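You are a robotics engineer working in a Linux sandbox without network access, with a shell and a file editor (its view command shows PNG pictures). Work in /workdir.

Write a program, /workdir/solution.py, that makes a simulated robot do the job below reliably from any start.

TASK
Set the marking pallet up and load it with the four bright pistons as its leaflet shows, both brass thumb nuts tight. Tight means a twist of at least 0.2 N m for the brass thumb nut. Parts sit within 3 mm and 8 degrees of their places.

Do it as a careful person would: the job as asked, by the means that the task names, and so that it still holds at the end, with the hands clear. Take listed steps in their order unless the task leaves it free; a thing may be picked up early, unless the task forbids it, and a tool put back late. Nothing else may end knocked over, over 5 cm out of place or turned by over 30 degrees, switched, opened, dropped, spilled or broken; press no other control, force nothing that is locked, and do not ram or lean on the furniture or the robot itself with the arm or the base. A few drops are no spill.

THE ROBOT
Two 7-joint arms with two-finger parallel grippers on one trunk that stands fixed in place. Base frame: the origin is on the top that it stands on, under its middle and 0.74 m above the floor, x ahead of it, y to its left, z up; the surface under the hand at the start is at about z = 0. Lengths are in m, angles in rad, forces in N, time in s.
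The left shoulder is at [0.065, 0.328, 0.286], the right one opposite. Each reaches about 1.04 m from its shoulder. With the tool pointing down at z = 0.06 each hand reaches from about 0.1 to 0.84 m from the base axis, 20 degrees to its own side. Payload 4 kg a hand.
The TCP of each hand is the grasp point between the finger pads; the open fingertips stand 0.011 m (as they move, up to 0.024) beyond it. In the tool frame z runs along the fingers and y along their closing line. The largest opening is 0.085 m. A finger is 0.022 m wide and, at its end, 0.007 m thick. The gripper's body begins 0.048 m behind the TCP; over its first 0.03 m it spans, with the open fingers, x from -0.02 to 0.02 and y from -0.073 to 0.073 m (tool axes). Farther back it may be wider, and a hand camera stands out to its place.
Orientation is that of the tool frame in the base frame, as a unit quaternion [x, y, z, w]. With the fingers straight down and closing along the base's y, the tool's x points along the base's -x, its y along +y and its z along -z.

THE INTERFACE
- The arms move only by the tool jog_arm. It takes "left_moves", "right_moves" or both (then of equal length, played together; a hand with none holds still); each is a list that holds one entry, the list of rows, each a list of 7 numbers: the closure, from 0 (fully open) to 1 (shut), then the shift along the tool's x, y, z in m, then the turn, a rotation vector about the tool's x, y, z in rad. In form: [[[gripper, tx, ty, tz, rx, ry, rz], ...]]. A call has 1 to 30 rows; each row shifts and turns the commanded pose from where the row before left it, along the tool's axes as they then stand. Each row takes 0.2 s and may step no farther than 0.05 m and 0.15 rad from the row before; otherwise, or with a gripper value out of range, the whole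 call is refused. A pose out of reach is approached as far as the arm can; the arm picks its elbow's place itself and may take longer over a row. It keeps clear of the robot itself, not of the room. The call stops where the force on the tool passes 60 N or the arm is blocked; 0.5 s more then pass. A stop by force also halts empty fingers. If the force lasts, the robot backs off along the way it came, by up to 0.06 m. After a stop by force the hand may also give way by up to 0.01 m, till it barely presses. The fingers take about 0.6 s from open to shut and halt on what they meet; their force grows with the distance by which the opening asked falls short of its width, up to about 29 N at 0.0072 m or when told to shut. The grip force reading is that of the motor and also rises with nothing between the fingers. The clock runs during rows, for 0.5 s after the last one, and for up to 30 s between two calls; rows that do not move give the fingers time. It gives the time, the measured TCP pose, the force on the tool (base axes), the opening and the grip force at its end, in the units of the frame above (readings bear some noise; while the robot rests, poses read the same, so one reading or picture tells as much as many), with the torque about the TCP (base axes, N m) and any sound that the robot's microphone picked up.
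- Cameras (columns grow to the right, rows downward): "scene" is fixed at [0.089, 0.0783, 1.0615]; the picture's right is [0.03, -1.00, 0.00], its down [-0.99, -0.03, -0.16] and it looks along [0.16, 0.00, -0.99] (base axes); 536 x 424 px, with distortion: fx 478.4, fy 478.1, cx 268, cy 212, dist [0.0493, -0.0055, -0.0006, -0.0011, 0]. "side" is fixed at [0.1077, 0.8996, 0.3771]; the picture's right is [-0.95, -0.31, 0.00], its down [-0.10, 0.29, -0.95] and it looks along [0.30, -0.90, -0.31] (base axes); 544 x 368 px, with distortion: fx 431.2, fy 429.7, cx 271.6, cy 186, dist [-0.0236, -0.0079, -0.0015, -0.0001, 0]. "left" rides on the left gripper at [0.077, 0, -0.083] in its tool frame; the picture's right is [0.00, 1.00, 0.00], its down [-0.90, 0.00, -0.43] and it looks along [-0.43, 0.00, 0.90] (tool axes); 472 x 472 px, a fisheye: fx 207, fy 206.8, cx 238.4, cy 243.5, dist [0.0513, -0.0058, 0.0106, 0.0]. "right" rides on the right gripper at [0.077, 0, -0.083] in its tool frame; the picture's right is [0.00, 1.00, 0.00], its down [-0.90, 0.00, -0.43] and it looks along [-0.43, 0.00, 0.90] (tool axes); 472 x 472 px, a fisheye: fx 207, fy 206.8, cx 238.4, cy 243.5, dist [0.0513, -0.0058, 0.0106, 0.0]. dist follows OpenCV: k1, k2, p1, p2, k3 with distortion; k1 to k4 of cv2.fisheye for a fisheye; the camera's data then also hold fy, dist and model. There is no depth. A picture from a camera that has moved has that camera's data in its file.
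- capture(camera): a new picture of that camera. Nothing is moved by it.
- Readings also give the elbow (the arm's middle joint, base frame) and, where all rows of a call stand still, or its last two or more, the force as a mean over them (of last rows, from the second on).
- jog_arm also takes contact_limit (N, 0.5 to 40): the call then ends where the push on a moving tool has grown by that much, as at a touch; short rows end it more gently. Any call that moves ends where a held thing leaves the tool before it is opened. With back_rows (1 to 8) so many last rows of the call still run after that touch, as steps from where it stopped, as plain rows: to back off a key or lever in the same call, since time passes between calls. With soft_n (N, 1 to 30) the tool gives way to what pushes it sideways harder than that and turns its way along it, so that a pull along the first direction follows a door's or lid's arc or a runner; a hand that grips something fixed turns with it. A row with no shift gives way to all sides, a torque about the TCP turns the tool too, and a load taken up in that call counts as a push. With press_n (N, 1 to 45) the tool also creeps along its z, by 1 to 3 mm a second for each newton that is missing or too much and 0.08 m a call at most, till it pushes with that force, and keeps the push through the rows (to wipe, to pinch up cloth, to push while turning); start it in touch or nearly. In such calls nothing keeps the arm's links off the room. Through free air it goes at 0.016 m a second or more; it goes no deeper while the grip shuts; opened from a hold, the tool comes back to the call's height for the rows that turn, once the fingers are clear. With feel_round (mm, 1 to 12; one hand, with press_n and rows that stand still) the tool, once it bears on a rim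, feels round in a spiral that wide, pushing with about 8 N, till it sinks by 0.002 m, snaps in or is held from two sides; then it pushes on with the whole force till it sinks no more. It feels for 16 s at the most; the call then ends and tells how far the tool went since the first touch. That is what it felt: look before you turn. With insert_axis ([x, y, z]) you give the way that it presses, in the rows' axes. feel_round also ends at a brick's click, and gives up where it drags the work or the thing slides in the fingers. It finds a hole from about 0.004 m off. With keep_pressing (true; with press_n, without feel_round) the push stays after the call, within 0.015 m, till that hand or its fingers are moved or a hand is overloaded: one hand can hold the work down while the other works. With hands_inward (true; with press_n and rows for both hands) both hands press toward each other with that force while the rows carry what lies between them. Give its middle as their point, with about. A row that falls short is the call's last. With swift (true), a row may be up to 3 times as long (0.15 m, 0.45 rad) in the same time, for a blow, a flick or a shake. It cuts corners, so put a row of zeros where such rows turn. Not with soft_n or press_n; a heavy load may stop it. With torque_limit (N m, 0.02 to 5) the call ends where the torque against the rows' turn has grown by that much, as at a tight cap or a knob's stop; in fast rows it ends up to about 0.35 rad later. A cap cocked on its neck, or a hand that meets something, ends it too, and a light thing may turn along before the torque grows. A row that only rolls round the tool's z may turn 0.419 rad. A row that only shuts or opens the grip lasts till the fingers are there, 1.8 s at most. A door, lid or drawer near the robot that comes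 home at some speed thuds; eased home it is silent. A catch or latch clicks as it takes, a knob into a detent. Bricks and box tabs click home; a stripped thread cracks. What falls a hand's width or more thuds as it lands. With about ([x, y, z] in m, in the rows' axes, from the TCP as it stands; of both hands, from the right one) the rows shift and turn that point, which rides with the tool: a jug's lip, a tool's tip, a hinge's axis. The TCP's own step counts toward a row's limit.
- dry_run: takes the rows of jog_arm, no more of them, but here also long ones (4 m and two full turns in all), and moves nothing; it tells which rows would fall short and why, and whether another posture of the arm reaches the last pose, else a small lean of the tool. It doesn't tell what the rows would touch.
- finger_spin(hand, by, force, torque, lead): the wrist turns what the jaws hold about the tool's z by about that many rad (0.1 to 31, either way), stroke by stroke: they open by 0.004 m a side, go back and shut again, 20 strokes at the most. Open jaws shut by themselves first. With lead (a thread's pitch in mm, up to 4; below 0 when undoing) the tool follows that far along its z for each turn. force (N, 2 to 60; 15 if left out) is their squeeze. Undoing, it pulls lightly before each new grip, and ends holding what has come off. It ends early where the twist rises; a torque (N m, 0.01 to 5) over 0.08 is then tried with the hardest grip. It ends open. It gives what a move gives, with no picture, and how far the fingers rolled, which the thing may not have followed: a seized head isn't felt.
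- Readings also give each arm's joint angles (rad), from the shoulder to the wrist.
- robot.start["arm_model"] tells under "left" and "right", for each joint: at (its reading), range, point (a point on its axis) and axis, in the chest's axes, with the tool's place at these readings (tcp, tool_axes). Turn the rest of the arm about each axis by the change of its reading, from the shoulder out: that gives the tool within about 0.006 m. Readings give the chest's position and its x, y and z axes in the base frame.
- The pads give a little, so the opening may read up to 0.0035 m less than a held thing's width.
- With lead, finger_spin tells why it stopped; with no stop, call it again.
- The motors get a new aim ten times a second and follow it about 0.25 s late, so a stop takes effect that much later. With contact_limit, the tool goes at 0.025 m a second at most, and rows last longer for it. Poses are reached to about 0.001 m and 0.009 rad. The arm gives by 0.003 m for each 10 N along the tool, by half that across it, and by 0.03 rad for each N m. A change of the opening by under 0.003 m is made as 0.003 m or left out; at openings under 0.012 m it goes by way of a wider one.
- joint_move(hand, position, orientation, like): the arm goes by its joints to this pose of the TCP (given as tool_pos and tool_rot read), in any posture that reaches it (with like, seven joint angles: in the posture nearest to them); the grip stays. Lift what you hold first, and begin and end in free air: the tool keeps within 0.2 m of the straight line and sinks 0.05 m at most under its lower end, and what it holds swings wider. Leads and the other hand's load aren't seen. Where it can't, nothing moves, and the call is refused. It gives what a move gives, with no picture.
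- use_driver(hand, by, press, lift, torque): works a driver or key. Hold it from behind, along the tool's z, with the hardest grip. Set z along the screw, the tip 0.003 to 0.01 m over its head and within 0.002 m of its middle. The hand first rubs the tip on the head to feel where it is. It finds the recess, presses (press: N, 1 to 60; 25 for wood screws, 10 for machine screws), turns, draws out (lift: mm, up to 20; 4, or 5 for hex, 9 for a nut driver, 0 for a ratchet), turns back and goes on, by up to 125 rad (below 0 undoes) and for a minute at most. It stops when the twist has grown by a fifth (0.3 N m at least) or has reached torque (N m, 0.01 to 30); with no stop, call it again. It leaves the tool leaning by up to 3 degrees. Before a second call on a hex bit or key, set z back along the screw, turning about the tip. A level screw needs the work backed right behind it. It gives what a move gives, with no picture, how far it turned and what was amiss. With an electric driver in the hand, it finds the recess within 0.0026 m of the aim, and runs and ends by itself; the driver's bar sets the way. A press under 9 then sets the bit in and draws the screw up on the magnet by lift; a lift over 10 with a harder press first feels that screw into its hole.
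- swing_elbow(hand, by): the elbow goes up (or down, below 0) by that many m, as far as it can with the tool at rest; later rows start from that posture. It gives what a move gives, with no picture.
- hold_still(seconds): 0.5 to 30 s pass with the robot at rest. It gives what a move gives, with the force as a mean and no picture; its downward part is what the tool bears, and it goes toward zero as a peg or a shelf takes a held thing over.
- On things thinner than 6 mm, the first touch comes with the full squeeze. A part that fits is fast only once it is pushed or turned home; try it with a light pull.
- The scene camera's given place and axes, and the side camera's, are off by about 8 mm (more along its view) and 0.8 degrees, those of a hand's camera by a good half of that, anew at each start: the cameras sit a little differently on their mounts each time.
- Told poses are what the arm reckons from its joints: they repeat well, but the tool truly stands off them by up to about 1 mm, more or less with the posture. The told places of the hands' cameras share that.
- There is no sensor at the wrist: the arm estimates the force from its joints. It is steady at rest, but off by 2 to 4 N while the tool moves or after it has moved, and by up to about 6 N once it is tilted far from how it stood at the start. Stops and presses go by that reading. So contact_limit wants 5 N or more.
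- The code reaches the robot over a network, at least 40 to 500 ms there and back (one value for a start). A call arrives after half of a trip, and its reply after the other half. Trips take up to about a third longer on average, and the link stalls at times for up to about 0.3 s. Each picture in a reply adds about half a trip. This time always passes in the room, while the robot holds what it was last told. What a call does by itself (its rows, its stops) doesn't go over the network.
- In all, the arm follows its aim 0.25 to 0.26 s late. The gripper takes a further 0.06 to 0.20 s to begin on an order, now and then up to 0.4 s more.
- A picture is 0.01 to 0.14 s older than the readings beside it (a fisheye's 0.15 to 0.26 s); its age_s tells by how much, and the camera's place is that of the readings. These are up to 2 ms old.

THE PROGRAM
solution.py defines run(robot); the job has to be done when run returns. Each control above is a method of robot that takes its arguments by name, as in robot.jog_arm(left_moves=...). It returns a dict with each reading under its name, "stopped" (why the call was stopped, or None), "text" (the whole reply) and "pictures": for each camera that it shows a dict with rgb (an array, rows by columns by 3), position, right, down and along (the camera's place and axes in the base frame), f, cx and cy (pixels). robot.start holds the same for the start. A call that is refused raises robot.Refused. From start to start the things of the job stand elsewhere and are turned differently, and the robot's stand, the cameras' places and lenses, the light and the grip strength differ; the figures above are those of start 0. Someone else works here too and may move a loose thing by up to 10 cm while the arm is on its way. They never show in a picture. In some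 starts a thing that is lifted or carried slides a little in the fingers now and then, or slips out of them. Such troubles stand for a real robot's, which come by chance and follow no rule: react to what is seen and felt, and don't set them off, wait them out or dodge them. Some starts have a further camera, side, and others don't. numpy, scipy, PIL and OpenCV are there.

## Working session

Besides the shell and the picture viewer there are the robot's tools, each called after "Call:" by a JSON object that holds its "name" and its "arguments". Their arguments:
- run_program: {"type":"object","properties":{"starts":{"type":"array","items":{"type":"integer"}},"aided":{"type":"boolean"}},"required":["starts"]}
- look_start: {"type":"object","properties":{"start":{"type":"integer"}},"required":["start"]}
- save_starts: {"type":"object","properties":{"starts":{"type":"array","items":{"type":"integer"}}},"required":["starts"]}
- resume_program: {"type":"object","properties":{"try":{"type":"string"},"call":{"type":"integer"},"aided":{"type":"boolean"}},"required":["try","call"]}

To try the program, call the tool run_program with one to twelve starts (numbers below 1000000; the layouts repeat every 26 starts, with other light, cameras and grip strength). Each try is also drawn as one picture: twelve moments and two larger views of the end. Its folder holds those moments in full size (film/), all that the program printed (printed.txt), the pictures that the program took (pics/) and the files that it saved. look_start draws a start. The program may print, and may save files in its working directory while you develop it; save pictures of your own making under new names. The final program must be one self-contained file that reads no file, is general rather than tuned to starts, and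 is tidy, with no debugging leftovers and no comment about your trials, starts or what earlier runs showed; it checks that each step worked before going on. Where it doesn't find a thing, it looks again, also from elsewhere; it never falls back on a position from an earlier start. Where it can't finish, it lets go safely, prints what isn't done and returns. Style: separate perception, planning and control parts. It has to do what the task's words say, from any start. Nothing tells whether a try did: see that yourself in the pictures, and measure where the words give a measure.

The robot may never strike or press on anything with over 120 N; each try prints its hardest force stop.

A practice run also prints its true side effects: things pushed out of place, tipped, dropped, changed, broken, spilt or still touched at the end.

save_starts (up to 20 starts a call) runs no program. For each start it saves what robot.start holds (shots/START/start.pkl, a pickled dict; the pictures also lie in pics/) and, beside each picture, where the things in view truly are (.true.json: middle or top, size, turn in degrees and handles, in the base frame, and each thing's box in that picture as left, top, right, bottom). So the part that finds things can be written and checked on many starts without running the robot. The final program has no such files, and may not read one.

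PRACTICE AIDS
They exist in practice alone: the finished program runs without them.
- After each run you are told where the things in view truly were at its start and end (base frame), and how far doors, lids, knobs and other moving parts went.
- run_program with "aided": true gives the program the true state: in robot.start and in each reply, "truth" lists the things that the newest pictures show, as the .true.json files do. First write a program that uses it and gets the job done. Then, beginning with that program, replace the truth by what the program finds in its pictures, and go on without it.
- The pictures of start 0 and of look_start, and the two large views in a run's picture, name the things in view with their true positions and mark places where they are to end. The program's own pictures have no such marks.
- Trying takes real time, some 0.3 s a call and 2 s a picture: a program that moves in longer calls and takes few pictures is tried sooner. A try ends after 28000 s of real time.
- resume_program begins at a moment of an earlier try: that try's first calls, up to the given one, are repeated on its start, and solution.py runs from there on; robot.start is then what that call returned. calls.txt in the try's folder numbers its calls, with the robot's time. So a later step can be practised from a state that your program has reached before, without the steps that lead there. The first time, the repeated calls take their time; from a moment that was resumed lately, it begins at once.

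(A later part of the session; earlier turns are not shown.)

```bash
cd /workdir && cat src/40_camera.py src/45_fit.py src/47_calibrate.py src/50_layout.py
```

```text
# ======================================================================================
# Perception: cameras and colours
# ======================================================================================


LAYERS = ("red", "blue", "yellow", "green", "grey", "shade", "slate", "dark", "wood", "paper")
EDGE_NOISE = 0.5


def ramp(value, low, high):
    return np.clip((value - low) / (high - low), 0, 1)


class View:
    """One picture with its camera's place and lens."""

    def __init__(self, picture, blockers):
        self.blockers, self.trust = blockers, 0.2
        self.rgb = np.asarray(picture["rgb"], np.float32)
        left, _, right = np.linalg.svd(
            np.array([picture["right"], picture["down"], picture["along"]], float).T)
        self.told = pose(picture["position"], left @ right)
        self.frame = self.told
        self.focal = np.array([picture["f"], picture.get("fy", picture["f"])], float)
        self.centre = np.array([picture["cx"], picture["cy"]], float)
        self.dist = np.zeros(5)
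        self.dist[:len(picture.get("dist", []))] = picture.get("dist", [])
        self.fisheye = picture.get("model") == "fisheye"
        self.valid = np.ones(self.rgb.shape[:2], np.float32)
        if self.fisheye:
            rows, columns = np.indices(self.valid.shape)
            radius = np.hypot(columns - self.centre[0], rows - self.centre[1])
            self.valid[radius > min(self.valid.shape) / 2 + 3] = 0
        self.layers, self.open = {}, None

    @property
    def eye(self):
        return self.frame[:3, 3]

    def lens(self, local):
        """Pixels of points that are given in the camera's axes."""
        x, y, z = np.moveaxis(local, -1, 0)
        k = self.dist
        if self.fisheye:
            radius = np.hypot(x, y) + 1e-12
            angle = np.arctan2(radius, z)
            t = angle * angle
            scale = angle * (1 + t * (k[0] + t * (k[1] + t * (k[2] + t * k[3])))) / radius
            a, b = x * scale, y * scale
        else:
            z = np.maximum(z, 1e-3)
            x, y = np.clip(x / z, -1.5, 1.5), np.clip(y / z, -1.5, 1.5)
            t = x * x + y * y
            scale = 1 + t * (k[0] + t * (k[1] + t * k[4]))
            a = x * scale + 2 * k[2] * x * y + k[3] * (t + 2 * x * x)
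            b = y * scale + k[2] * (t + 2 * y * y) + 2 * k[3] * x * y
        return np.stack([a, b], axis=-1) * self.focal + self.centre

    def project(self, points):
        return self.lens((np.asarray(points, float) - self.eye) @ self.frame[:3, :3])

    def rays(self, pixels):
        seen = (np.asarray(pixels, float) - self.centre) / self.focal
        guess = seen.copy()
        for _ in range(12):
            if self.fisheye:
                angle = norm(guess)[..., None]
                local = np.concatenate([unit(guess) * np.sin(angle), np.cos(angle)], axis=-1)
            else:
                local = unit(np.concatenate([guess, np.ones_like(guess[..., :1])], axis=-1))
            guess = guess + 0.7 * (seen - (self.lens(local) - self.centre) / self.focal)
        return local @ self.frame[:3, :3].T

    def on_level(self, pixels, height):
        """Where the rays of these pixels meet a level plane."""
        rays = self.rays(pixels)
        return self.eye + rays * ((height - self.eye[2]) / np.minimum(rays[..., 2:], -1e-3))

    def pixel_size(self, point):
        return norm(np.asarray(point) - self.eye) / self.focal[0]

    @staticmethod
    def sample(image, pixels, method=cv2.INTER_LINEAR):
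        pixels = np.asarray(pixels, np.float32)
        flat = pixels.reshape(-1, 2)
        width = min(len(flat), 4096)
        if not width:
            return np.zeros(pixels.shape[:-1] + image.shape[2:], image.dtype)
        padded = np.resize(flat, (-(-len(flat) // width), width, 2))
        values = cv2.remap(image, padded, None, method, borderMode=cv2.BORDER_CONSTANT)
        values = values.reshape((-1,) + image.shape[2:])[:len(flat)]
        return values.reshape(pixels.shape[:-1] + image.shape[2:])

    def sees(self, points):
        return self.sample(self.valid, self.project(points)) > 0.99

    def covered_by(self, solid):
        """Which pixels show a solid, with a small rim."""
        rows, columns = np.mgrid[1.5:self.valid.shape[0]:4, 1.5:self.valid.shape[1]:4]
        hit = solid.entry(self.eye, self.eye + self.rays(np.stack([columns, rows], axis=-1))) < 2
        hit = cv2.resize(hit.astype(np.float32), self.valid.shape[::-1])
        return (cv2.dilate(hit, np.ones((5, 5))) > 0.1).astype(np.float32)

    def unblocked(self):
        """Which pixels show the room and not the robot."""
        if self.open is None:
            self.open = self.valid * (1 - self.covered_by(self.blockers.grown(3 * MM)))
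        return self.open

    def layer(self, name):
        """How much each pixel looks like a colour; shade and slate only count as differences."""
        if not self.layers:
            red, green, blue = np.moveaxis(np.log(cv2.GaussianBlur(self.rgb, (0, 0), 0.6) + 4), -1, 0)
            warm, gold, light = red - green, green - blue, np.maximum(np.maximum(red, green), blue)
            grey = ramp(np.abs(warm + gold), 0.34, 0.16) * ramp(np.abs(warm), 0.22, 0.1)
            wood = ramp(warm, 0.06, 0.11) * ramp(warm, 0.4, 0.3) * ramp(gold, 0.08, 0.14) * ramp(gold, 0.5, 0.4)
            lit = (wood > 0.9) & (self.valid > 0)
            light -= np.percentile(light[lit], 75) if lit.any() else light.mean()
            self.layers = {
                "red": ramp(warm, 0.35, 0.75) * ramp(gold - warm, 0.1, -0.1),
                "blue": ramp(-warm - gold, 0.3, 0.7) * ramp(gold, -0.05, -0.2),
                "yellow": ramp(gold, 0.45, 0.85) * ramp(gold - warm, 0.1, 0.3) * ramp(warm, -0.2, -0.05),
                "green": ramp(np.minimum(-warm, gold), 0.12, 0.32),
                "grey": grey * ramp(light, -0.75, -0.45),
                "shade": -1.2 * light,
                "slate": 0.6 * grey - light,
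                "dark": grey * ramp(light, -0.2, -0.5),
                "wood": wood * ramp(light, -0.75, -0.5),
                "paper": ramp(warm, 0.13, 0.08) * ramp(np.abs(gold), 0.3, 0.22) * ramp(light, -0.1, 0.15),
            }
        return self.layers[name].astype(np.float32, copy=False)
CREASE, ANY_EDGE = -2, -1


@dataclass
class Edges:
    """Edges of a model as found in one picture."""

    points: np.ndarray
    slopes: np.ndarray
    offsets: np.ndarray
    found: np.ndarray
    weights: np.ndarray

    def jacobian(self, anchor):
        """Pixels that each edge moves per shift along and turn about the anchor's axes."""
        lever = np.cross(self.points - anchor[:3, 3], self.slopes)
        return np.hstack([self.slopes @ anchor[:3, :3], lever @ anchor[:3, :3]])

    def hits(self):
        return self.found * np.exp(-0.5 * (self.offsets / 0.9) ** 2)

    def support(self):
        return np.sum(self.hits() * self.weights) / (self.weights.sum() + 1)


def visible_edges(view, model, frame, blockers):
    """The model's edge points in sight, their normals, and which colour layer falls across each."""
    eye = apply(inverse(frame), view.eye)
    points, tangents = (np.concatenate(p) for p in zip(model.creases, model.solid.flanks(eye, model.spacing)))
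    normals = unit(np.cross(tangents, points - eye))
    probe = 1.5 * normals * (norm(points - eye) / view.focal[0])[:, None]
    layers = np.full(len(points), CREASE)
    for colour, solid in model.paints[::-1]:
        if colour:
            on_it = np.abs(solid.distance(points)) < 0.05 * MM
            behind, ahead = (np.isfinite(solid.entry(eye, points + s * probe)) for s in (-1, 1))
            outline = on_it & (behind != ahead)
            normals[outline & ahead] *= -1
            layers[outline] = LAYERS.index(colour)
    for mark in model.marks:
        facing = unit(eye - mark.points) @ mark.normal > 0.3
        outward = np.cross(mark.tangents, mark.normal)[facing] * mark.sign
        across = unit(np.cross(mark.tangents, mark.points - eye))[facing]
        across *= np.sign(np.sum(across * outward, axis=1))[:, None]
        points, normals = np.vstack([points, mark.points[facing]]), np.vstack([normals, across])
        layers = np.append(layers, np.full(len(across), LAYERS.index(mark.layer) if mark.layer else ANY_EDGE))
    free = model.solid.grown(-0.02 * MM).entry(eye, points) > 1
    points, normals, layers = apply(frame, points[free]), normals[free] @ frame[:3, :3].T, layers[free]
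    size = view.pixel_size(points)[:, None]
    free = view.sees(points)
    for side in (-1.5, 1.5):
        free &= blockers.entry(view.eye, points + side * size * normals) > 1
    return points[free], normals[free], layers[free]


def find_edges(view, model, frame, blockers, reach):
    """Searches across each of the model's edges, as far as reach pixels, for the real one.

    An edge with the wrong colour behind it counts less but still counts, for gloss and shade hide colours.
    """
    points, normals, layers = visible_edges(view, model, frame, blockers)
    if not len(points):
        return Edges(points, normals, *np.zeros((3, 0)))
    pixels = view.project(points)
    along = unit(view.project(points + 1e-5 * np.cross(normals, unit(points - view.eye))) - pixels)
    across = along[:, ::-1] * [1, -1]
    scale = np.sum((view.project(points + 1e-5 * normals) - pixels) * across, axis=1) / 1e-5
    across *= np.sign(scale)[:, None]
    steps = np.arange(-math.ceil(reach * 3) - 4, math.ceil(reach * 3) + 5) / 3
    track = pixels[:, None] + steps[:, None] * across[:, None]
    colour = sum(view.sample(view.rgb, track + s * along[:, None], cv2.INTER_CUBIC) for s in (-0.7, 0.7))
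    contrast = norm(colour[:, 5:-1] - colour[:, 1:-5]) / 2
    gate = np.full(contrast.shape, 1.0)
    for index in set(layers[layers >= 0]):
        level = view.sample(view.layer(LAYERS[index]), track[layers == index])
        gate[layers == index] = np.clip((level[:, :-6] - level[:, 6:]) / 0.25, 0.3, 1)
    steps = steps[3:-3]
    left, peak, right = contrast[:, :-2], contrast[:, 1:-1], contrast[:, 2:]
    strength = np.where((peak >= left) & (peak > right), peak * gate[:, 1:-1], 0)
    best = np.argmax(np.sqrt(strength) * np.exp(-0.5 * (steps[1:-1] / reach) ** 2), axis=1)
    left, peak, right, strength, gate = (v[np.arange(len(best)), best]
                                         for v in (left, peak, right, strength, gate[:, 1:-1]))
    offsets = steps[best + 1] + np.clip((left - right) / (left - 2 * peak + right - 1e-6), -1, 1) / 6
    found = ramp(strength, 5, 17) * (0.65 + 0.35 * gate)
    return Edges(points, normals * np.abs(scale)[:, None], offsets, found, np.where(layers == CREASE, 0.35, 1))


def robust_step(jacobian, offsets, weights, spread, pull, scale):
    """The step that best explains the offsets, against a prior that pulls it back to -pull."""
    step = np.zeros(len(spread))
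    for width in (2 * scale, scale, scale, scale):
        share = weights / (1 + ((offsets - jacobian @ step) / width) ** 2) ** 2 / EDGE_NOISE ** 2
        information = (jacobian.T * share) @ jacobian + np.diag(spread ** -2.0)
        step = np.linalg.solve(information, jacobian.T @ (share * offsets) - pull / spread ** 2)
    return step


def twist(step):
    return pose(step[:3], rotation(step[3:]))


@dataclass
class Fit:
    """A pose found from edges; for each picture, the share that agree and how many were in sight."""

    frame: np.ndarray
    supports: list
    counts: list

    @property
    def support(self):
        return np.dot(self.supports, self.counts) / (sum(self.counts) + 1e-9)


def fit_edges(model, frame, sights, spread, reaches=(3, 2, 1.5, 1.5), axes=None):
    """Moves a model till its edges lie on those of some pictures, given with what blocks them.

    spread is the prior's standard deviation (mm and degrees) along and about the given axes.
    """
    spread = np.concatenate([np.array(spread[:3]) * MM, np.radians(spread[3:])]) + 1e-7
    anchor = pose(apply(frame, model.middle), np.eye(3) if axes is None else axes)
    total = np.zeros(6)
    for reach in reaches:
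        edges = [find_edges(view, model, frame, blockers, reach) for view, blockers in sights]
        weights = np.concatenate([e.found * e.weights for e in edges])
        step = robust_step(np.vstack([e.jacobian(anchor) for e in edges]),
                           np.concatenate([e.offsets for e in edges]), weights, spread, total, reach / 2)
        frame = anchor @ twist(step) @ inverse(anchor) @ frame
        for e in edges:
            e.offsets -= e.jacobian(anchor) @ step
        anchor[:3, 3] = apply(frame, model.middle)
        total += step
    return Fit(frame, [e.support() for e in edges], [e.weights.sum() for e in edges])
def calibrate(sights, pallet):
    """Finds how a hand's camera truly sits on its mount, and the pallet's pose with it."""
    spread = np.array([0.03, 0.03, 0.02 * MM, 0.001, 0.001, 0.1] + [0.005] * 3 + [0.015] * 3)
    mount, total = np.eye(4), np.zeros(12)
    for reach in (14, 10, 7, 4, 3, 2, 1.5, 1.5):
        edges = [find_edges(view, PALLET, pallet, blockers, reach) for view, blockers in sights]
        rows = [np.hstack([e.jacobian(pallet), -e.jacobian(view.frame)])
                for e, (view, _) in zip(edges, sights)]
        step = robust_step(np.vstack(rows), np.concatenate([e.offsets for e in edges]),
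                           np.concatenate([e.found * e.weights for e in edges]), spread, total, reach / 2)
        pallet, mount, total = pallet @ twist(step[:6]), mount @ twist(step[6:]), total + step
        for view, _ in sights:
            view.frame = view.told @ mount
    return mount, Fit(pallet, [e.support() for e in edges], [e.weights.sum() for e in edges])
# ======================================================================================
# Perception: the bench, the pallet, the kit board and the leaflets
# ======================================================================================

CELL = 0.005
GRID_X, GRID_Y = np.arange(-0.25, 0.95, CELL), np.arange(-0.9, 1.3, CELL)


def plan_of(views, layer, height):
    """A colour layer as seen from above at one height, and how well each cell was seen."""
    cells = np.stack(np.broadcast_arrays(GRID_X[:, None], GRID_Y, height), axis=-1)
    total, weight = np.zeros((2,) + cells.shape[:2], np.float32)
    for view in views:
        pixels = view.project(cells)
        drop = unit(view.eye - cells)[..., 2]
        share = view.sample(view.unblocked(), pixels) * ramp(drop, 0.1, 0.6) * view.trust
        share *= (2 * MM / np.maximum(view.pixel_size(cells), MM)) ** 2
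        total += share * view.sample(view.layer(layer), pixels)
        weight += share
    return total / (weight + 1e-6), weight > 0.03


def stamp(probes, yaws):
    """How well a pattern of (plan, points, weight) probes matches at each cell, and at which yaw."""
    best = np.full((len(GRID_X), len(GRID_Y)), -np.inf, np.float32)
    best_yaw, rim = np.zeros_like(best), 64
    padded = [np.pad(plan * np.float32(weight / len(points)), rim) for plan, points, weight in probes]
    for yaw in yaws:
        score = np.zeros_like(best)
        for plan, (_, points, _) in zip(padded, probes):
            for i, j in np.round(points @ turn(Z, yaw)[:2, :2].T / CELL).astype(int) + rim:
                score += plan[i:i + score.shape[0], j:j + score.shape[1]]
        best_yaw[score > best] = yaw
        best = np.maximum(best, score)
    return best, best_yaw


def peak_of(score, yaws, height):
    i, j = np.unravel_index(np.argmax(score), score.shape)
    return score[i, j], flat_pose(GRID_X[i], GRID_Y[j], height, float(yaws[i, j]))


def signed_plan(views, layer, height):
    """1 where the colour is, -1 where it is not, and 0 where nothing was seen."""
    plan, seen = plan_of(views, layer, height)
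    return (2 * plan - 1) * seen


def rectangle(half_x, half_y, spacing):
    corners = np.array([(half_x, half_y), (-half_x, half_y), (-half_x, -half_y), (half_x, -half_y)])
    return np.vstack([line(a, b, spacing)[0] for a, b in zip(corners, np.roll(corners, 1, axis=0))])


def find_pallet(view):
    """Looks for the pallet's coloured rings and its outline in one picture."""
    probes = [(signed_plan([view], "grey", PALLET_TOP), rectangle(0.095, 0.09, 0.06), 0.25),
              (signed_plan([view], "grey", PALLET_TOP), rectangle(0.118, 0.112, 0.06), -0.15)]
    for colour, seats in SEATS.items():
        rings = [circle(0.0155, np.array([x, y, 0]) * MM, Z, 1)[0][::2, :2] for x, y in seats]
        probes.append((plan_of([view], colour, PALLET_TOP)[0], np.vstack(rings), 0.5))
    _, frame = peak_of(*stamp(probes, np.radians(np.arange(0, 180, 4))), PALLET_TOP)
    return fit_pallet([(view, view.blockers)], frame)


def fit_pallet(sights, frame):
    """Fits the pallet both ways round; only its socket tells them apart."""
    twins = [frame, frame @ flat_pose(0, 0, 0, np.pi)]
    fits = [fit_edges(PALLET, twin, sights, (10, 10, 8, 1, 1, 5), (6, 4, 3, 2, 1.5)) for twin in twins]
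    socket = Model(PALLET.paints[1:2])
    return max(fits, key=lambda fit: fit.support + 0.3 * fit_edges(
        socket, fit.frame, sights, (1, 1, 0, 0, 0, 0), (2,)).support)


def find_kit(views, pallet):
    plan = signed_plan(views, "paper", KIT_TOP)
    cells = np.stack(np.broadcast_arrays(GRID_X[:, None], GRID_Y, 0.01), axis=-1)
    plan[PALLET.blob.moved(pallet).distance(cells) < 0.005] = -1
    probes = [(plan, rectangle(0.088, 0.135, 0.04), 0.4), (plan, rectangle(0.04, 0.08, 0.06), 0.2),
              (plan, rectangle(0.108, 0.155, 0.04), -0.4)]
    score, frame = peak_of(*stamp(probes, np.radians(np.arange(0, 180, 3))), KIT_TOP)
    sights = [(view, view.blockers) for view in views if view.trust == 1]
    if score < 0.45:
        return None
    return fit_edges(KIT, frame, sights, (8, 8, 0, 0, 0, 3), (5, 3, 2)).frame if sights else frame


def find_leaflets(views):
    """The leaflets stand at the bench's far side, leaning back, and face the robot."""
    probes = []
    for up in (0.012, 0.08, 0.15, 0.22, 0.29):
        x, _, z = apply(LEAFLET_SLOPE, up * Z)
        plan = signed_plan(views, "paper", z)
        probes += [(plan, np.array([(x, -0.2), (x, 0.2)]), 0.05), (plan, np.array([(x, -0.222), (x, 0.222)]), -0.05)]
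    across = np.linspace(-0.2, 0.2, 9)
    for up, weight in ((0.008, 0.2), (-0.012, -0.2), (0.304, 0.05), (0.325, -0.05)):
        x, _, z = apply(LEAFLET_SLOPE, up * Z)
        probes.append((signed_plan(views, "paper", z), np.stack(np.broadcast_arrays(x, across), -1), weight))
    score, yaws = stamp(probes, np.radians(np.arange(-24, 25, 2)))
    score[GRID_X < 0.35] = 0
    sights, leaflets = [(view, view.blockers) for view in views if view.trust == 1], []
    while len(leaflets) < 2:
        match, frame = peak_of(score, yaws, 0.0)
        if match < 0.42:
            break
        if sights:
            frame = fit_edges(LEAFLET, frame, sights, (8, 8, 0, 0, 0, 2), (5, 3, 2)).frame
        leaflets.append(frame)
        score[:, np.abs(GRID_Y - frame[1, 3]) < 0.42] = 0
    return leaflets


def find_bench_end(views, beyond):
    """The y of the bench's left end: the longest line past a given y where the wood gives out."""
    wood, seen = plan_of(views, "wood", 0.0)
    step = (wood[:, :-4] - wood[:, 4:]) * (seen[:, :-4] & seen[:, 4:])
    score = ndimage.uniform_filter1d(step.sum(axis=0), 3) * (GRID_Y[2:-2] > beyond)
    return GRID_Y[2:-2][np.argmax(score)] if score.max() * CELL > 0.1 else None
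```

```bash
cd /workdir && cat src/55_detect.py src/56_ground.py src/58_scene.py
```

```text
# ======================================================================================
# Perception: the loose parts
# ======================================================================================

STEADY, LEANING = (6, 6, 0.6, 0.7, 0.7, 10), (6, 6, 6, 9, 9, 9)
LIKELY, SURE, CERTAIN = 0.5, 0.65, 0.8
STAMP, SLACK = 30, 7


@dataclass(eq=False)
class Part:
    """A part as last seen; since is the first picture that can show it lying like this."""

    kind: Kind
    frame: np.ndarray
    spread: tuple
    score: float = 0.0
    since: int = 0
    grain: float = 1.0
    goal: np.ndarray = None

    @property
    def middle(self):
        return apply(self.frame, self.kind.model.middle)

    @property
    def trusted(self):
        """A fallen part has so many ways to match that it counts only when seen from near."""
        fallen = tilt_of(self.frame) > 0.7
        return self.goal is not None or self.score > SURE and (self.grain < 1.2 * MM or not fallen)

    @property
    def solid(self):
        return self.kind.model.solid.moved(self.frame)


def resting_turns(kind, tilts):
    """The ways in which a kind can lie at the given tilts, as far as its outline tells them apart."""
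    yaws = np.radians(np.arange(0, 360, 15))
    rolls = [0.0] if kind.is_round else np.radians(np.arange(0, 360 / kind.symmetry, 45))
    turns = []
    for tilt in tilts:
        if tilt % 180:
            turns += [turn(Z, yaws) @ turn(X, math.radians(tilt)) @ turn(Z, roll) for roll in rolls]
        else:
            own = yaws[:1] if kind.is_round else yaws[:len(yaws) // kind.symmetry]
            turns.append(turn(Z, own) @ turn(X, math.radians(tilt)))
    return np.concatenate(turns)


def resting_poses(kind, tilts, view, ray, level):
    """Poses in which a kind rests on the given level with its coloured middle on a ray."""
    turns = resting_turns(kind, tilts)
    heights = level - (turns[:, 2] @ kind.model.hull.T).min(axis=1)
    in_hole = (turns[:, 2, 2] > 0.999) & (heights > level + MM) & (level > 0)
    turns = np.concatenate([turns, turns[in_hole]])
    heights = np.concatenate([heights, np.full(in_hole.sum(), level)])
    middles = turns @ kind.model.middle
    points = view.eye + ray * ((heights + middles[:, 2] - view.eye[2]) / ray[2])[:, None]
    return pose(points - middles, turns)


def match_outlines(view, model, frames, blockers, lookalikes):
    """Slides the outline of each pose over the model's colour; gives scores and shifted poses."""
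    middles = apply(frames, [model.middle])[:, 0]
    along, reach = unit(middles[0] - view.eye), np.median(norm(middles - view.eye))
    across = swing(-Z, along)[:, :2].T
    cell = model.blob_radius / (STAMP / 2 - 3.5)
    steps = (np.arange(STAMP + 2 * SLACK) - (STAMP - 1) / 2 - SLACK) * cell
    cells = view.eye + reach * along + steps[:, None, None] * across[1] + steps[:, None] * across[0]
    known = view.sees(cells) & (blockers.entry(view.eye, cells) > 1)
    known &= np.isinf(lookalikes.entry(view.eye, cells))
    member = view.sample(view.layer(model.colour), view.project(cells)) * known
    rays = apply(frames, model.blob.hull().reshape(-1, 3)) - view.eye
    corners = (rays @ across.T) * (reach / cell / (rays @ along))[..., None] + (STAMP - 1) / 2
    stamps = np.zeros((len(frames), 2, STAMP, STAMP), np.uint8)
    for (inside, band), pieces in zip(stamps, np.round(corners * 16).astype(np.int32).reshape(len(frames), -1, 32, 2)):
        for points in pieces:
            middle = points.mean(axis=0)
            points = points - 7 * unit(points - middle)
            cv2.fillConvexPoly(inside, cv2.convexHull(points.astype(np.int32)), 1, cv2.LINE_8, 4)
        band[:] = cv2.dilate(inside, np.ones((5, 5), np.uint8)) - inside
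    stamps = stamps.reshape(-1, STAMP * STAMP).astype(np.float32)
    windows = np.lib.stride_tricks.sliding_window_view(np.float32([member, known]), (STAMP, STAMP), (1, 2))
    coloured, seen = np.moveaxis((stamps @ windows.reshape(-1, STAMP * STAMP).T).reshape(len(stamps), 2, -1), 1, 0)
    share = coloured / np.maximum(seen, 0.75 * stamps.sum(axis=1)[:, None] + 1)
    scores = share[0::2] - share[1::2]
    rows, columns = np.divmod(scores.argmax(axis=1), 2 * SLACK + 1)
    rays = along * reach + cell * np.stack([columns - SLACK, rows - SLACK], axis=-1) @ across
    found = view.eye + rays * ((middles[:, 2] - view.eye[2]) / rays[:, 2])[:, None]
    return scores.max(axis=1), shifted(frames, found - middles)


def best_outlines(kind, scores, frames, count):
    """The best matching poses that differ from each other."""
    chosen = []
    for i in np.argsort(-scores)[:60]:
        if len(chosen) == count or scores[i] < max(0.35, scores.max() - 0.2):
            break
        turns = [kind.mismatch(frames[i], other, kind.is_round)[1] for _, other in chosen]
        heights = [abs(frames[i, 2, 3] - other[2, 3]) for _, other in chosen]
        if all(angle > 0.35 or height > 8 * MM for angle, height in zip(turns, heights)):
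            chosen.append((scores[i], frames[i]))
    return chosen


def bore_angle(kind, frame, sights):
    """The turn about a piston's axis that lays its pin bore on the darkest spot of its side."""
    mark = kind.model.marks[-1]
    centre = mark.points.mean(axis=0)
    rim = (mark.points - centre)[np.abs(mark.points - centre)[:, 2] < 4 * MM]
    inside, beside = centre + np.vstack([0.6 * rim, 0.25 * rim]), centre + rim * [1.45, 1, 1]
    angles = np.radians(np.arange(0, 360, 2.0))
    turned_frames = frame @ pose(matrix=turn(Z, angles))
    evidence = np.zeros(len(angles))
    for view, blockers in sights:
        points = [apply(turned_frames, p) for p in (inside, beside)]
        dark, light = (view.sample(view.layer("shade"), view.project(p)).mean(axis=1) for p in points)
        middles = points[0].mean(axis=1)
        facing = np.sum(unit(view.eye - middles) * turned_frames[:, :3, 1], axis=1)
        clear = (view.sees(points[1]) & (blockers.entry(view.eye, points[1]) > 1)).all(axis=1)
        size = np.clip(facing * 5 * MM / view.pixel_size(middles) - 0.5, 0, 3)
        evidence += clear * size * (np.minimum(dark - light, 1.2) - 0.25)
    evidence = ndimage.gaussian_filter1d(evidence.reshape(2, -1).sum(axis=0), 1.5, mode="wrap")
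    return wrap(angles[np.argmax(evidence)], np.pi), evidence.max()
class Ground:
    """Where the bench has been seen bare, and where something unknown stands on it."""

    PITCH, LEVELS = 0.01, np.array([0.004, 0.025, 0.05, 0.08])

    def __init__(self):
        x, y = np.arange(-0.04, 0.75, self.PITCH), np.arange(-0.6, 1.15, self.PITCH)
        self.cells = np.stack(np.meshgrid(x, y, self.LEVELS, indexing="ij"), axis=-1)
        self.spots = self.cells[:, :, 0] * [1, 1, 0]
        self.bare = np.zeros(self.cells.shape[:3], bool)
        self.filled = np.zeros(self.cells.shape[:3], int)
        self.searched = np.zeros(self.cells.shape[:2], bool)

    def note(self, view, known):
        """Wood frees all that lies before it; anything else that isn't known may fill it."""
        explained = view.covered_by(known.grown(4 * MM))
        wood = cv2.blur(view.layer("wood"), (3, 3))
        pixels = view.project(self.cells)
        usable = (view.sample(view.unblocked(), pixels) > 0.99) & (view.pixel_size(self.cells) < 2.6 * MM)
        usable &= unit(view.eye - self.cells)[..., 2] > 0.35
        self.bare |= usable & (view.sample(wood, pixels) > 0.5)
        self.filled += usable & (view.sample(np.maximum(wood, explained), pixels) < 0.2)
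        near = usable[..., 1] & (view.pixel_size(self.spots) < 1.9 * MM)
        near[near] = known.entry(view.eye, self.cells[..., 1, :][near]) > 0.9
        self.searched |= near

    def clutter(self, bench_end, known):
        """Upright blocks round the things that were seen but are none of the known ones."""
        solid = (self.filled > 0) & ~self.bare
        foot = solid[..., 0] & (self.spots[..., 1] < bench_end - 0.03) & (self.spots[..., 0] > 0.02)
        foot[foot] = known.distance(self.cells[..., 0, :][foot]) > 0.02
        foot = ndimage.binary_opening(foot, np.ones((2, 2)))
        heights = np.append(0, self.LEVELS + 0.02)[np.cumprod(solid, axis=-1).sum(axis=-1)] * foot
        blocks = []
        for i, j in np.unique(np.argwhere(foot) // 4, axis=0) * 4:
            tile = np.s_[i:i + 4, j:j + 4]
            points = self.spots[tile][foot[tile]]
            low, high = points.min(axis=0) - self.PITCH / 2, points.max(axis=0) + self.PITCH / 2
            high[2] = np.percentile(heights[tile][foot[tile]], 75)
            blocks.append(piece((low + high) / 2, (high - low) / 2))
        return joined(blocks)

    def bare_spots(self):
        return self.spots[ndimage.binary_erosion(self.bare[..., 0], iterations=3)]

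    def next_search(self, wanted, near):
        """The middle of the best patch that is wanted and not yet searched; it then counts as searched."""
        unseen = ndimage.gaussian_filter((wanted & ~self.searched).astype(float), 0.06 / self.PITCH)
        if unseen.max() < 0.05:
            return None
        worth = unseen * np.exp(-norm(self.spots - near) / 0.15) * (unseen >= 0.05)
        spot = self.spots[np.unravel_index(np.argmax(worth), worth.shape)]
        self.searched |= norm(self.spots - spot) < 0.08
        return spot
class Scene:
    """What is known of the bench, kept up to date from the hands' pictures."""

    def __init__(self):
        self.views, self.parts, self.leaflets = [], [], []
        self.pallet = self.kit = self.bench_end = None
        self.clutter, self.ground = Solid(), Ground()

    def read_layout(self, views):
        """Finds the things that stay where they are; what a picture doesn't show is kept."""
        if self.pallet is None:
            fits = [find_pallet(view) for view in views]
            fit = max(fits, key=lambda f: f.support * min(1, f.counts[0] / 400))
            if fit.support < 0.6 or fit.counts[0] < 300:
                return
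            self.pallet = flat_pose(*fit.frame[:2, 3], PALLET_TOP, yaw_of(fit.frame))
        kit = find_kit(views, self.pallet)
        self.kit = self.kit if kit is None else kit
        self.leaflets = find_leaflets(views) or self.leaflets
        beyond = (self.pallet if self.kit is None else self.kit)[1, 3] + 0.08
        self.bench_end = find_bench_end(views, beyond) or self.bench_end or beyond

    def furniture(self):
        solid = joined(LEAFLET.solid.moved(frame) for frame in self.leaflets)
        for model, frame in ((PALLET, self.pallet), (KIT, self.kit)):
            solid += Solid() if frame is None else model.solid.moved(frame)
        return solid

    def room(self):
        """The bench top, the wall behind the leaflets, and the space past the bench's end behind the arm."""
        wall = min([frame[0, 3] for frame in self.leaflets], default=0.55) / MM + 190
        return (block((-1500, 1500), (-2000, 2000), (-200, 0)) + block((wall, 1500), (-2000, 2000), (0, 2000))
                + block((-900, 50), (self.bench_end / MM, 2000), (0, 2000)) + self.stands())

    def stands(self):
        return joined(LEAFLET_STAND.moved(frame) for frame in self.leaflets)

    def obstacles(self, but=None):
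        return self.room() + self.furniture() + self.clutter + self.solids(but)

    def solids(self, but=None):
        return joined(part.solid for part in self.parts if part is not but)

    def sight(self, view, but=None):
        """A picture with all that may hide something in it."""
        return view, view.blockers + self.furniture().grown(-0.7 * MM) + self.solids(but).grown(-0.3 * MM)

    def level_under(self, view, ray):
        """The height of the board or bench top on which a thing along this ray would stand."""
        levels = [0.0]
        for model, frame in ((PALLET, self.pallet), (KIT, self.kit)):
            if frame is not None:
                point = view.eye + ray * (frame[2, 3] + 0.02 - view.eye[2]) / ray[2]
                edge = np.min(model.blob.half[0, :2] - np.abs(apply(inverse(frame), point)[:2]))
                levels = [frame[2, 3]] + levels * int(edge < 0.03) if edge > -0.015 else levels
        return levels

    def loose(self, kind):
        return [part for part in self.parts if part.kind is kind and part.goal is None]

    def missing(self, kind):
        return sum(part.kind is kind and part.trusted for part in self.parts) < len(kind.goals)

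    def open_goals(self, kind):
        return [goal for goal in kind.goals if all(part.goal is not goal for part in self.parts)]

    def witnesses(self, part, view):
        """The sharpest earlier pictures that show a place from other sides than this one does."""
        point, chosen = part.middle, [view]
        earlier = [v for v in self.views[part.since:] if v is not view and v.pixel_size(point) < 2.2 * MM]
        for other in sorted(earlier[-40:], key=lambda v: v.pixel_size(point)):
            if (all(unit(point - other.eye) @ unit(point - v.eye) < 0.97 for v in chosen)
                    and other.sees(point) and other.blockers.entry(other.eye, point) > 1):
                chosen.append(other)
        return chosen[1:3]

    def refine(self, part, view, known=None, reaches=(4, 3, 2, 1.5)):
        """A part fitted to a picture, and to earlier ones as far as they agree."""
        kind, model = part.kind, part.kind.model
        sights = [self.sight(v, known) for v in [view] + self.witnesses(part, view)]
        frame = part.frame
        fit = fit_edges(model, frame, sights[:1], part.spread, reaches)
        if fit.supports[0] > 0.35 and len(sights) > 1:
            joint = fit_edges(model, fit.frame if part.spread is STEADY else frame, sights, part.spread, reaches)
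            if joint.supports[0] > fit.supports[0] - 0.08:
                fit = joint
        if part.spread is STEADY:
            middle = apply(fit.frame, model.middle)
            fit.frame = turned(fit.frame, swing(fit.frame[:3, 2], frame[:3, 2]), middle)
            fit.frame[2, 3] = frame[2, 3]
        sights = [sight for sight, support in zip(sights, fit.supports) if support > 0.4] or sights[:1]
        if kind in (WIDE_PISTON, NARROW_PISTON):
            angle, _ = bore_angle(kind, fit.frame, sights)
            fit.frame = fit.frame @ flat_pose(0, 0, 0, angle)
        agreeing = sum(max(0, support - 0.4) for support in fit.supports[1:])
        score = fit.supports[0] + 0.15 * agreeing + 0.03 * (part.spread is STEADY)
        return Part(kind, fit.frame, part.spread, score, part.since, view.pixel_size(part.middle))

    def identify(self, view, ray, colour, known=None):
        """The part of this colour that best explains what is seen along a ray, if any does."""
        _, blockers = self.sight(view, known)
        lookalikes = self.lookalikes(colour, known)
        kinds = [kind for kind in STEPS if kind.model.colour == colour
                 and sum(p.kind is kind and p.goal is not None for p in self.parts) < len(kind.goals)]
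        best = None
        for fallen in (False, True):
            for kind in kinds:
                tilts = kind.falls if fallen else (0,) + kind.leans
                if not tilts:
                    continue
                frames = np.concatenate([resting_poses(kind, tilts, view, ray, level)
                                         for level in self.level_under(view, ray)])
                matches = match_outlines(view, kind.model, frames, blockers, lookalikes)
                for outline, frame in best_outlines(kind, *matches, 4):
                    spread = STEADY if abs(frame[2, 2]) > 0.999 else LEANING
                    part = self.refine(Part(kind, frame, spread, since=known.since if known else 0), view, known)
                    part.score = 0.75 * part.score + 0.25 * outline - 0.03 * fallen
                    best = part if best is None or part.score > best.score else best
            if best and best.score > CERTAIN:
                break
        return best if best and best.score > LIKELY else None

    def lookalikes(self, colour, but=None):
        """Known things that show the same colour."""
        solid = joined(part.solid for part in self.parts if part is not but and part.kind.model.colour == colour)
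        if colour in SEATS:
            solid += joined(rod(41, (0, 1), x, y) for x, y in SEATS[colour]).moved(self.pallet)
        return solid

    def unexplained(self, view, colour):
        """Rays through the middles of the patches of a colour that nothing known accounts for."""
        mask = (view.layer(colour) * view.unblocked() > 0.5).astype(np.uint8)
        rays = view.rays(np.stack([columns, rows], axis=-1))
        spots = view.eye + rays * (-view.eye[2] / np.minimum(rays[:, 2:], -0.3))
        keep = (rays[:, 2] < -0.3) & (spots[:, 1] < self.bench_end + 0.06) & (np.abs(spots[:, 0] - 0.3) < 0.5)
        hiding = self.lookalikes(colour) + self.stands()
        hiding += self.furniture() if colour == "grey" else Solid()
        hiding += PALLET.solid.moved(self.pallet)[1:] if colour == "dark" else Solid()
        keep[keep] = np.isinf(hiding.grown(2 * MM).entry(view.eye, spots[keep]))
        mask[rows[~keep], columns[~keep]] = 0
        _, _, stats, centres = cv2.connectedComponentsWithStats(mask)
        radii = [kind.model.blob_radius for kind in STEPS if kind.model.colour == colour]
        found = []
        for area, ray in zip(stats[1:, cv2.CC_STAT_AREA], view.rays(centres[1:])):
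            grain = view.pixel_size(view.eye + ray * (0.02 - view.eye[2]) / ray[2])
            if grain < 2.4 * MM and 0.4 * min(radii) < grain * math.sqrt(area) < 2.6 * max(radii):
                found.append(ray)
        return found

    def in_sight(self, view, part):
        _, blockers = self.sight(view, part)
        points = apply(part.frame, part.kind.model.blob.grown(-MM).hull().reshape(-1, 3))
        points = points[points[:, 2] >= np.median(points[:, 2]) - MM]
        return np.mean(view.sees(points) & (blockers.entry(view.eye, points) > 1)) > 0.75

    def update(self, view, focus=None):
        """Checks the loose parts in a new picture, the one in focus afresh, and looks for missing ones."""
        self.views.append(view)
        for part in [p for p in self.parts if p.goal is None]:
            grain = view.pixel_size(part.middle)
            if part is focus or (grain < max(MM, 0.8 * part.grain) and self.in_sight(view, part)):
                self.recheck(part, view)
        for colour in dict.fromkeys(kind.model.colour for kind in STEPS if self.missing(kind)):
            for ray in self.unexplained(view, colour):
                part = self.identify(view, ray, colour)
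                if part and self.solids().distance(part.middle) > 2 * MM:
                    self.parts.append(part)
        self.ground.note(view, self.furniture() + self.stands() + self.solids())
        self.clutter = self.ground.clutter(self.bench_end, self.furniture() + self.stands() + self.solids())

    def recheck(self, part, view):
        seen = self.refine(part, view, part)
        if seen.score < CERTAIN or seen.spread is LEANING:
            fresh = self.identify(view, unit(part.middle - view.eye), part.kind.model.colour, part)
            seen = fresh if fresh and fresh.score > seen.score else seen
        if seen.score > LIKELY:
            vars(part).update(vars(seen))
        else:
            self.parts.remove(part)

    def follow_pallet(self, view):
        """Fits the pallet in a new picture and takes its parts along; tells whether it was there."""
        sight = [(view, view.blockers + self.solids().grown(0.5 * MM))]
        fit = fit_edges(PALLET, self.pallet, sight, (2, 2, 0.4, 0.1, 0.1, 0.5), (3, 2, 1.5))
        if fit.support > 0.6:
            moved = gap(fit.frame, self.pallet)[0] > 1.5 * MM
            self.set_pallet(between(self.pallet, fit.frame, 1.0 if moved else 0.5))
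        return fit

    def set_pallet(self, frame):
        frame = flat_pose(*frame[:2, 3], PALLET_TOP, yaw_of(frame))
        for part in self.parts:
            if part.goal is not None:
                part.frame = frame @ inverse(self.pallet) @ part.frame
        self.pallet = frame

    def find_held(self, view, kind, tool, hold):
        """Where a held part sits in the tool's axes; it may have slid down or swung between the pads."""
        sights, best = [(view, view.blockers)], None
        pivot = apply(hold, np.mean(kind.face[1:]) * MM * Z)
        axes = swing(tool[:3, 2], -Z) @ tool[:3, :3]
        for swung, slid in itertools.product((0, -7, 7, -16, 16, -28, 28), (0, 4, 9)):
            guess = tool @ turned(hold, turn(Y, math.radians(swung)), pivot)
            spread = (0.35, 0.5, 1.5, 0.3, 3 if swung else 0.7, 1.5)
            fit = fit_edges(kind.model, shifted(guess, -slid * MM * Z), sights, spread, (4, 3, 2, 1.5), axes)
            if best is None or fit.support > max(best.support + 0.05, 0.7):
                best = fit
            if best.support > (CERTAIN if swung or slid else LIKELY):
                break
        return Fit(inverse(tool) @ best.frame, best.supports, best.counts)

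    def find_seated(self, view, kind, frame):
        """A part at the pose in which it belongs."""
        fit = fit_edges(kind.model, frame, [self.sight(view)], (0.6, 0.6, 0.4, 0.3, 0.3, 3), (3, 2, 1.5))
        return Part(kind, fit.frame, STEADY, fit.support, len(self.views), view.pixel_size(frame[:3, 3]))

    def tab_hole(self, view, point):
        """Where the hole in the tab of the seated spigot next to a point now is."""
        spigots = [p for p in self.parts if p.kind in (BLUE_SPIGOT, RED_SPIGOT) and p.goal is not None]
        part = min(spigots, key=lambda p: norm(p.middle - point))
        seat = self.pallet @ part.goal
        seat = part.kind.twin(seat, part.frame, True)
        fit = fit_edges(part.kind.model, seat, [self.sight(view, part)], (0.3, 0.3, 0.2, 0.1, 0.1, 4), (4, 3, 2, 1.5))
        if fit.support > LIKELY:
            part.frame = fit.frame
        return apply(part.frame, np.array(TAB_HOLE) * MM)
```

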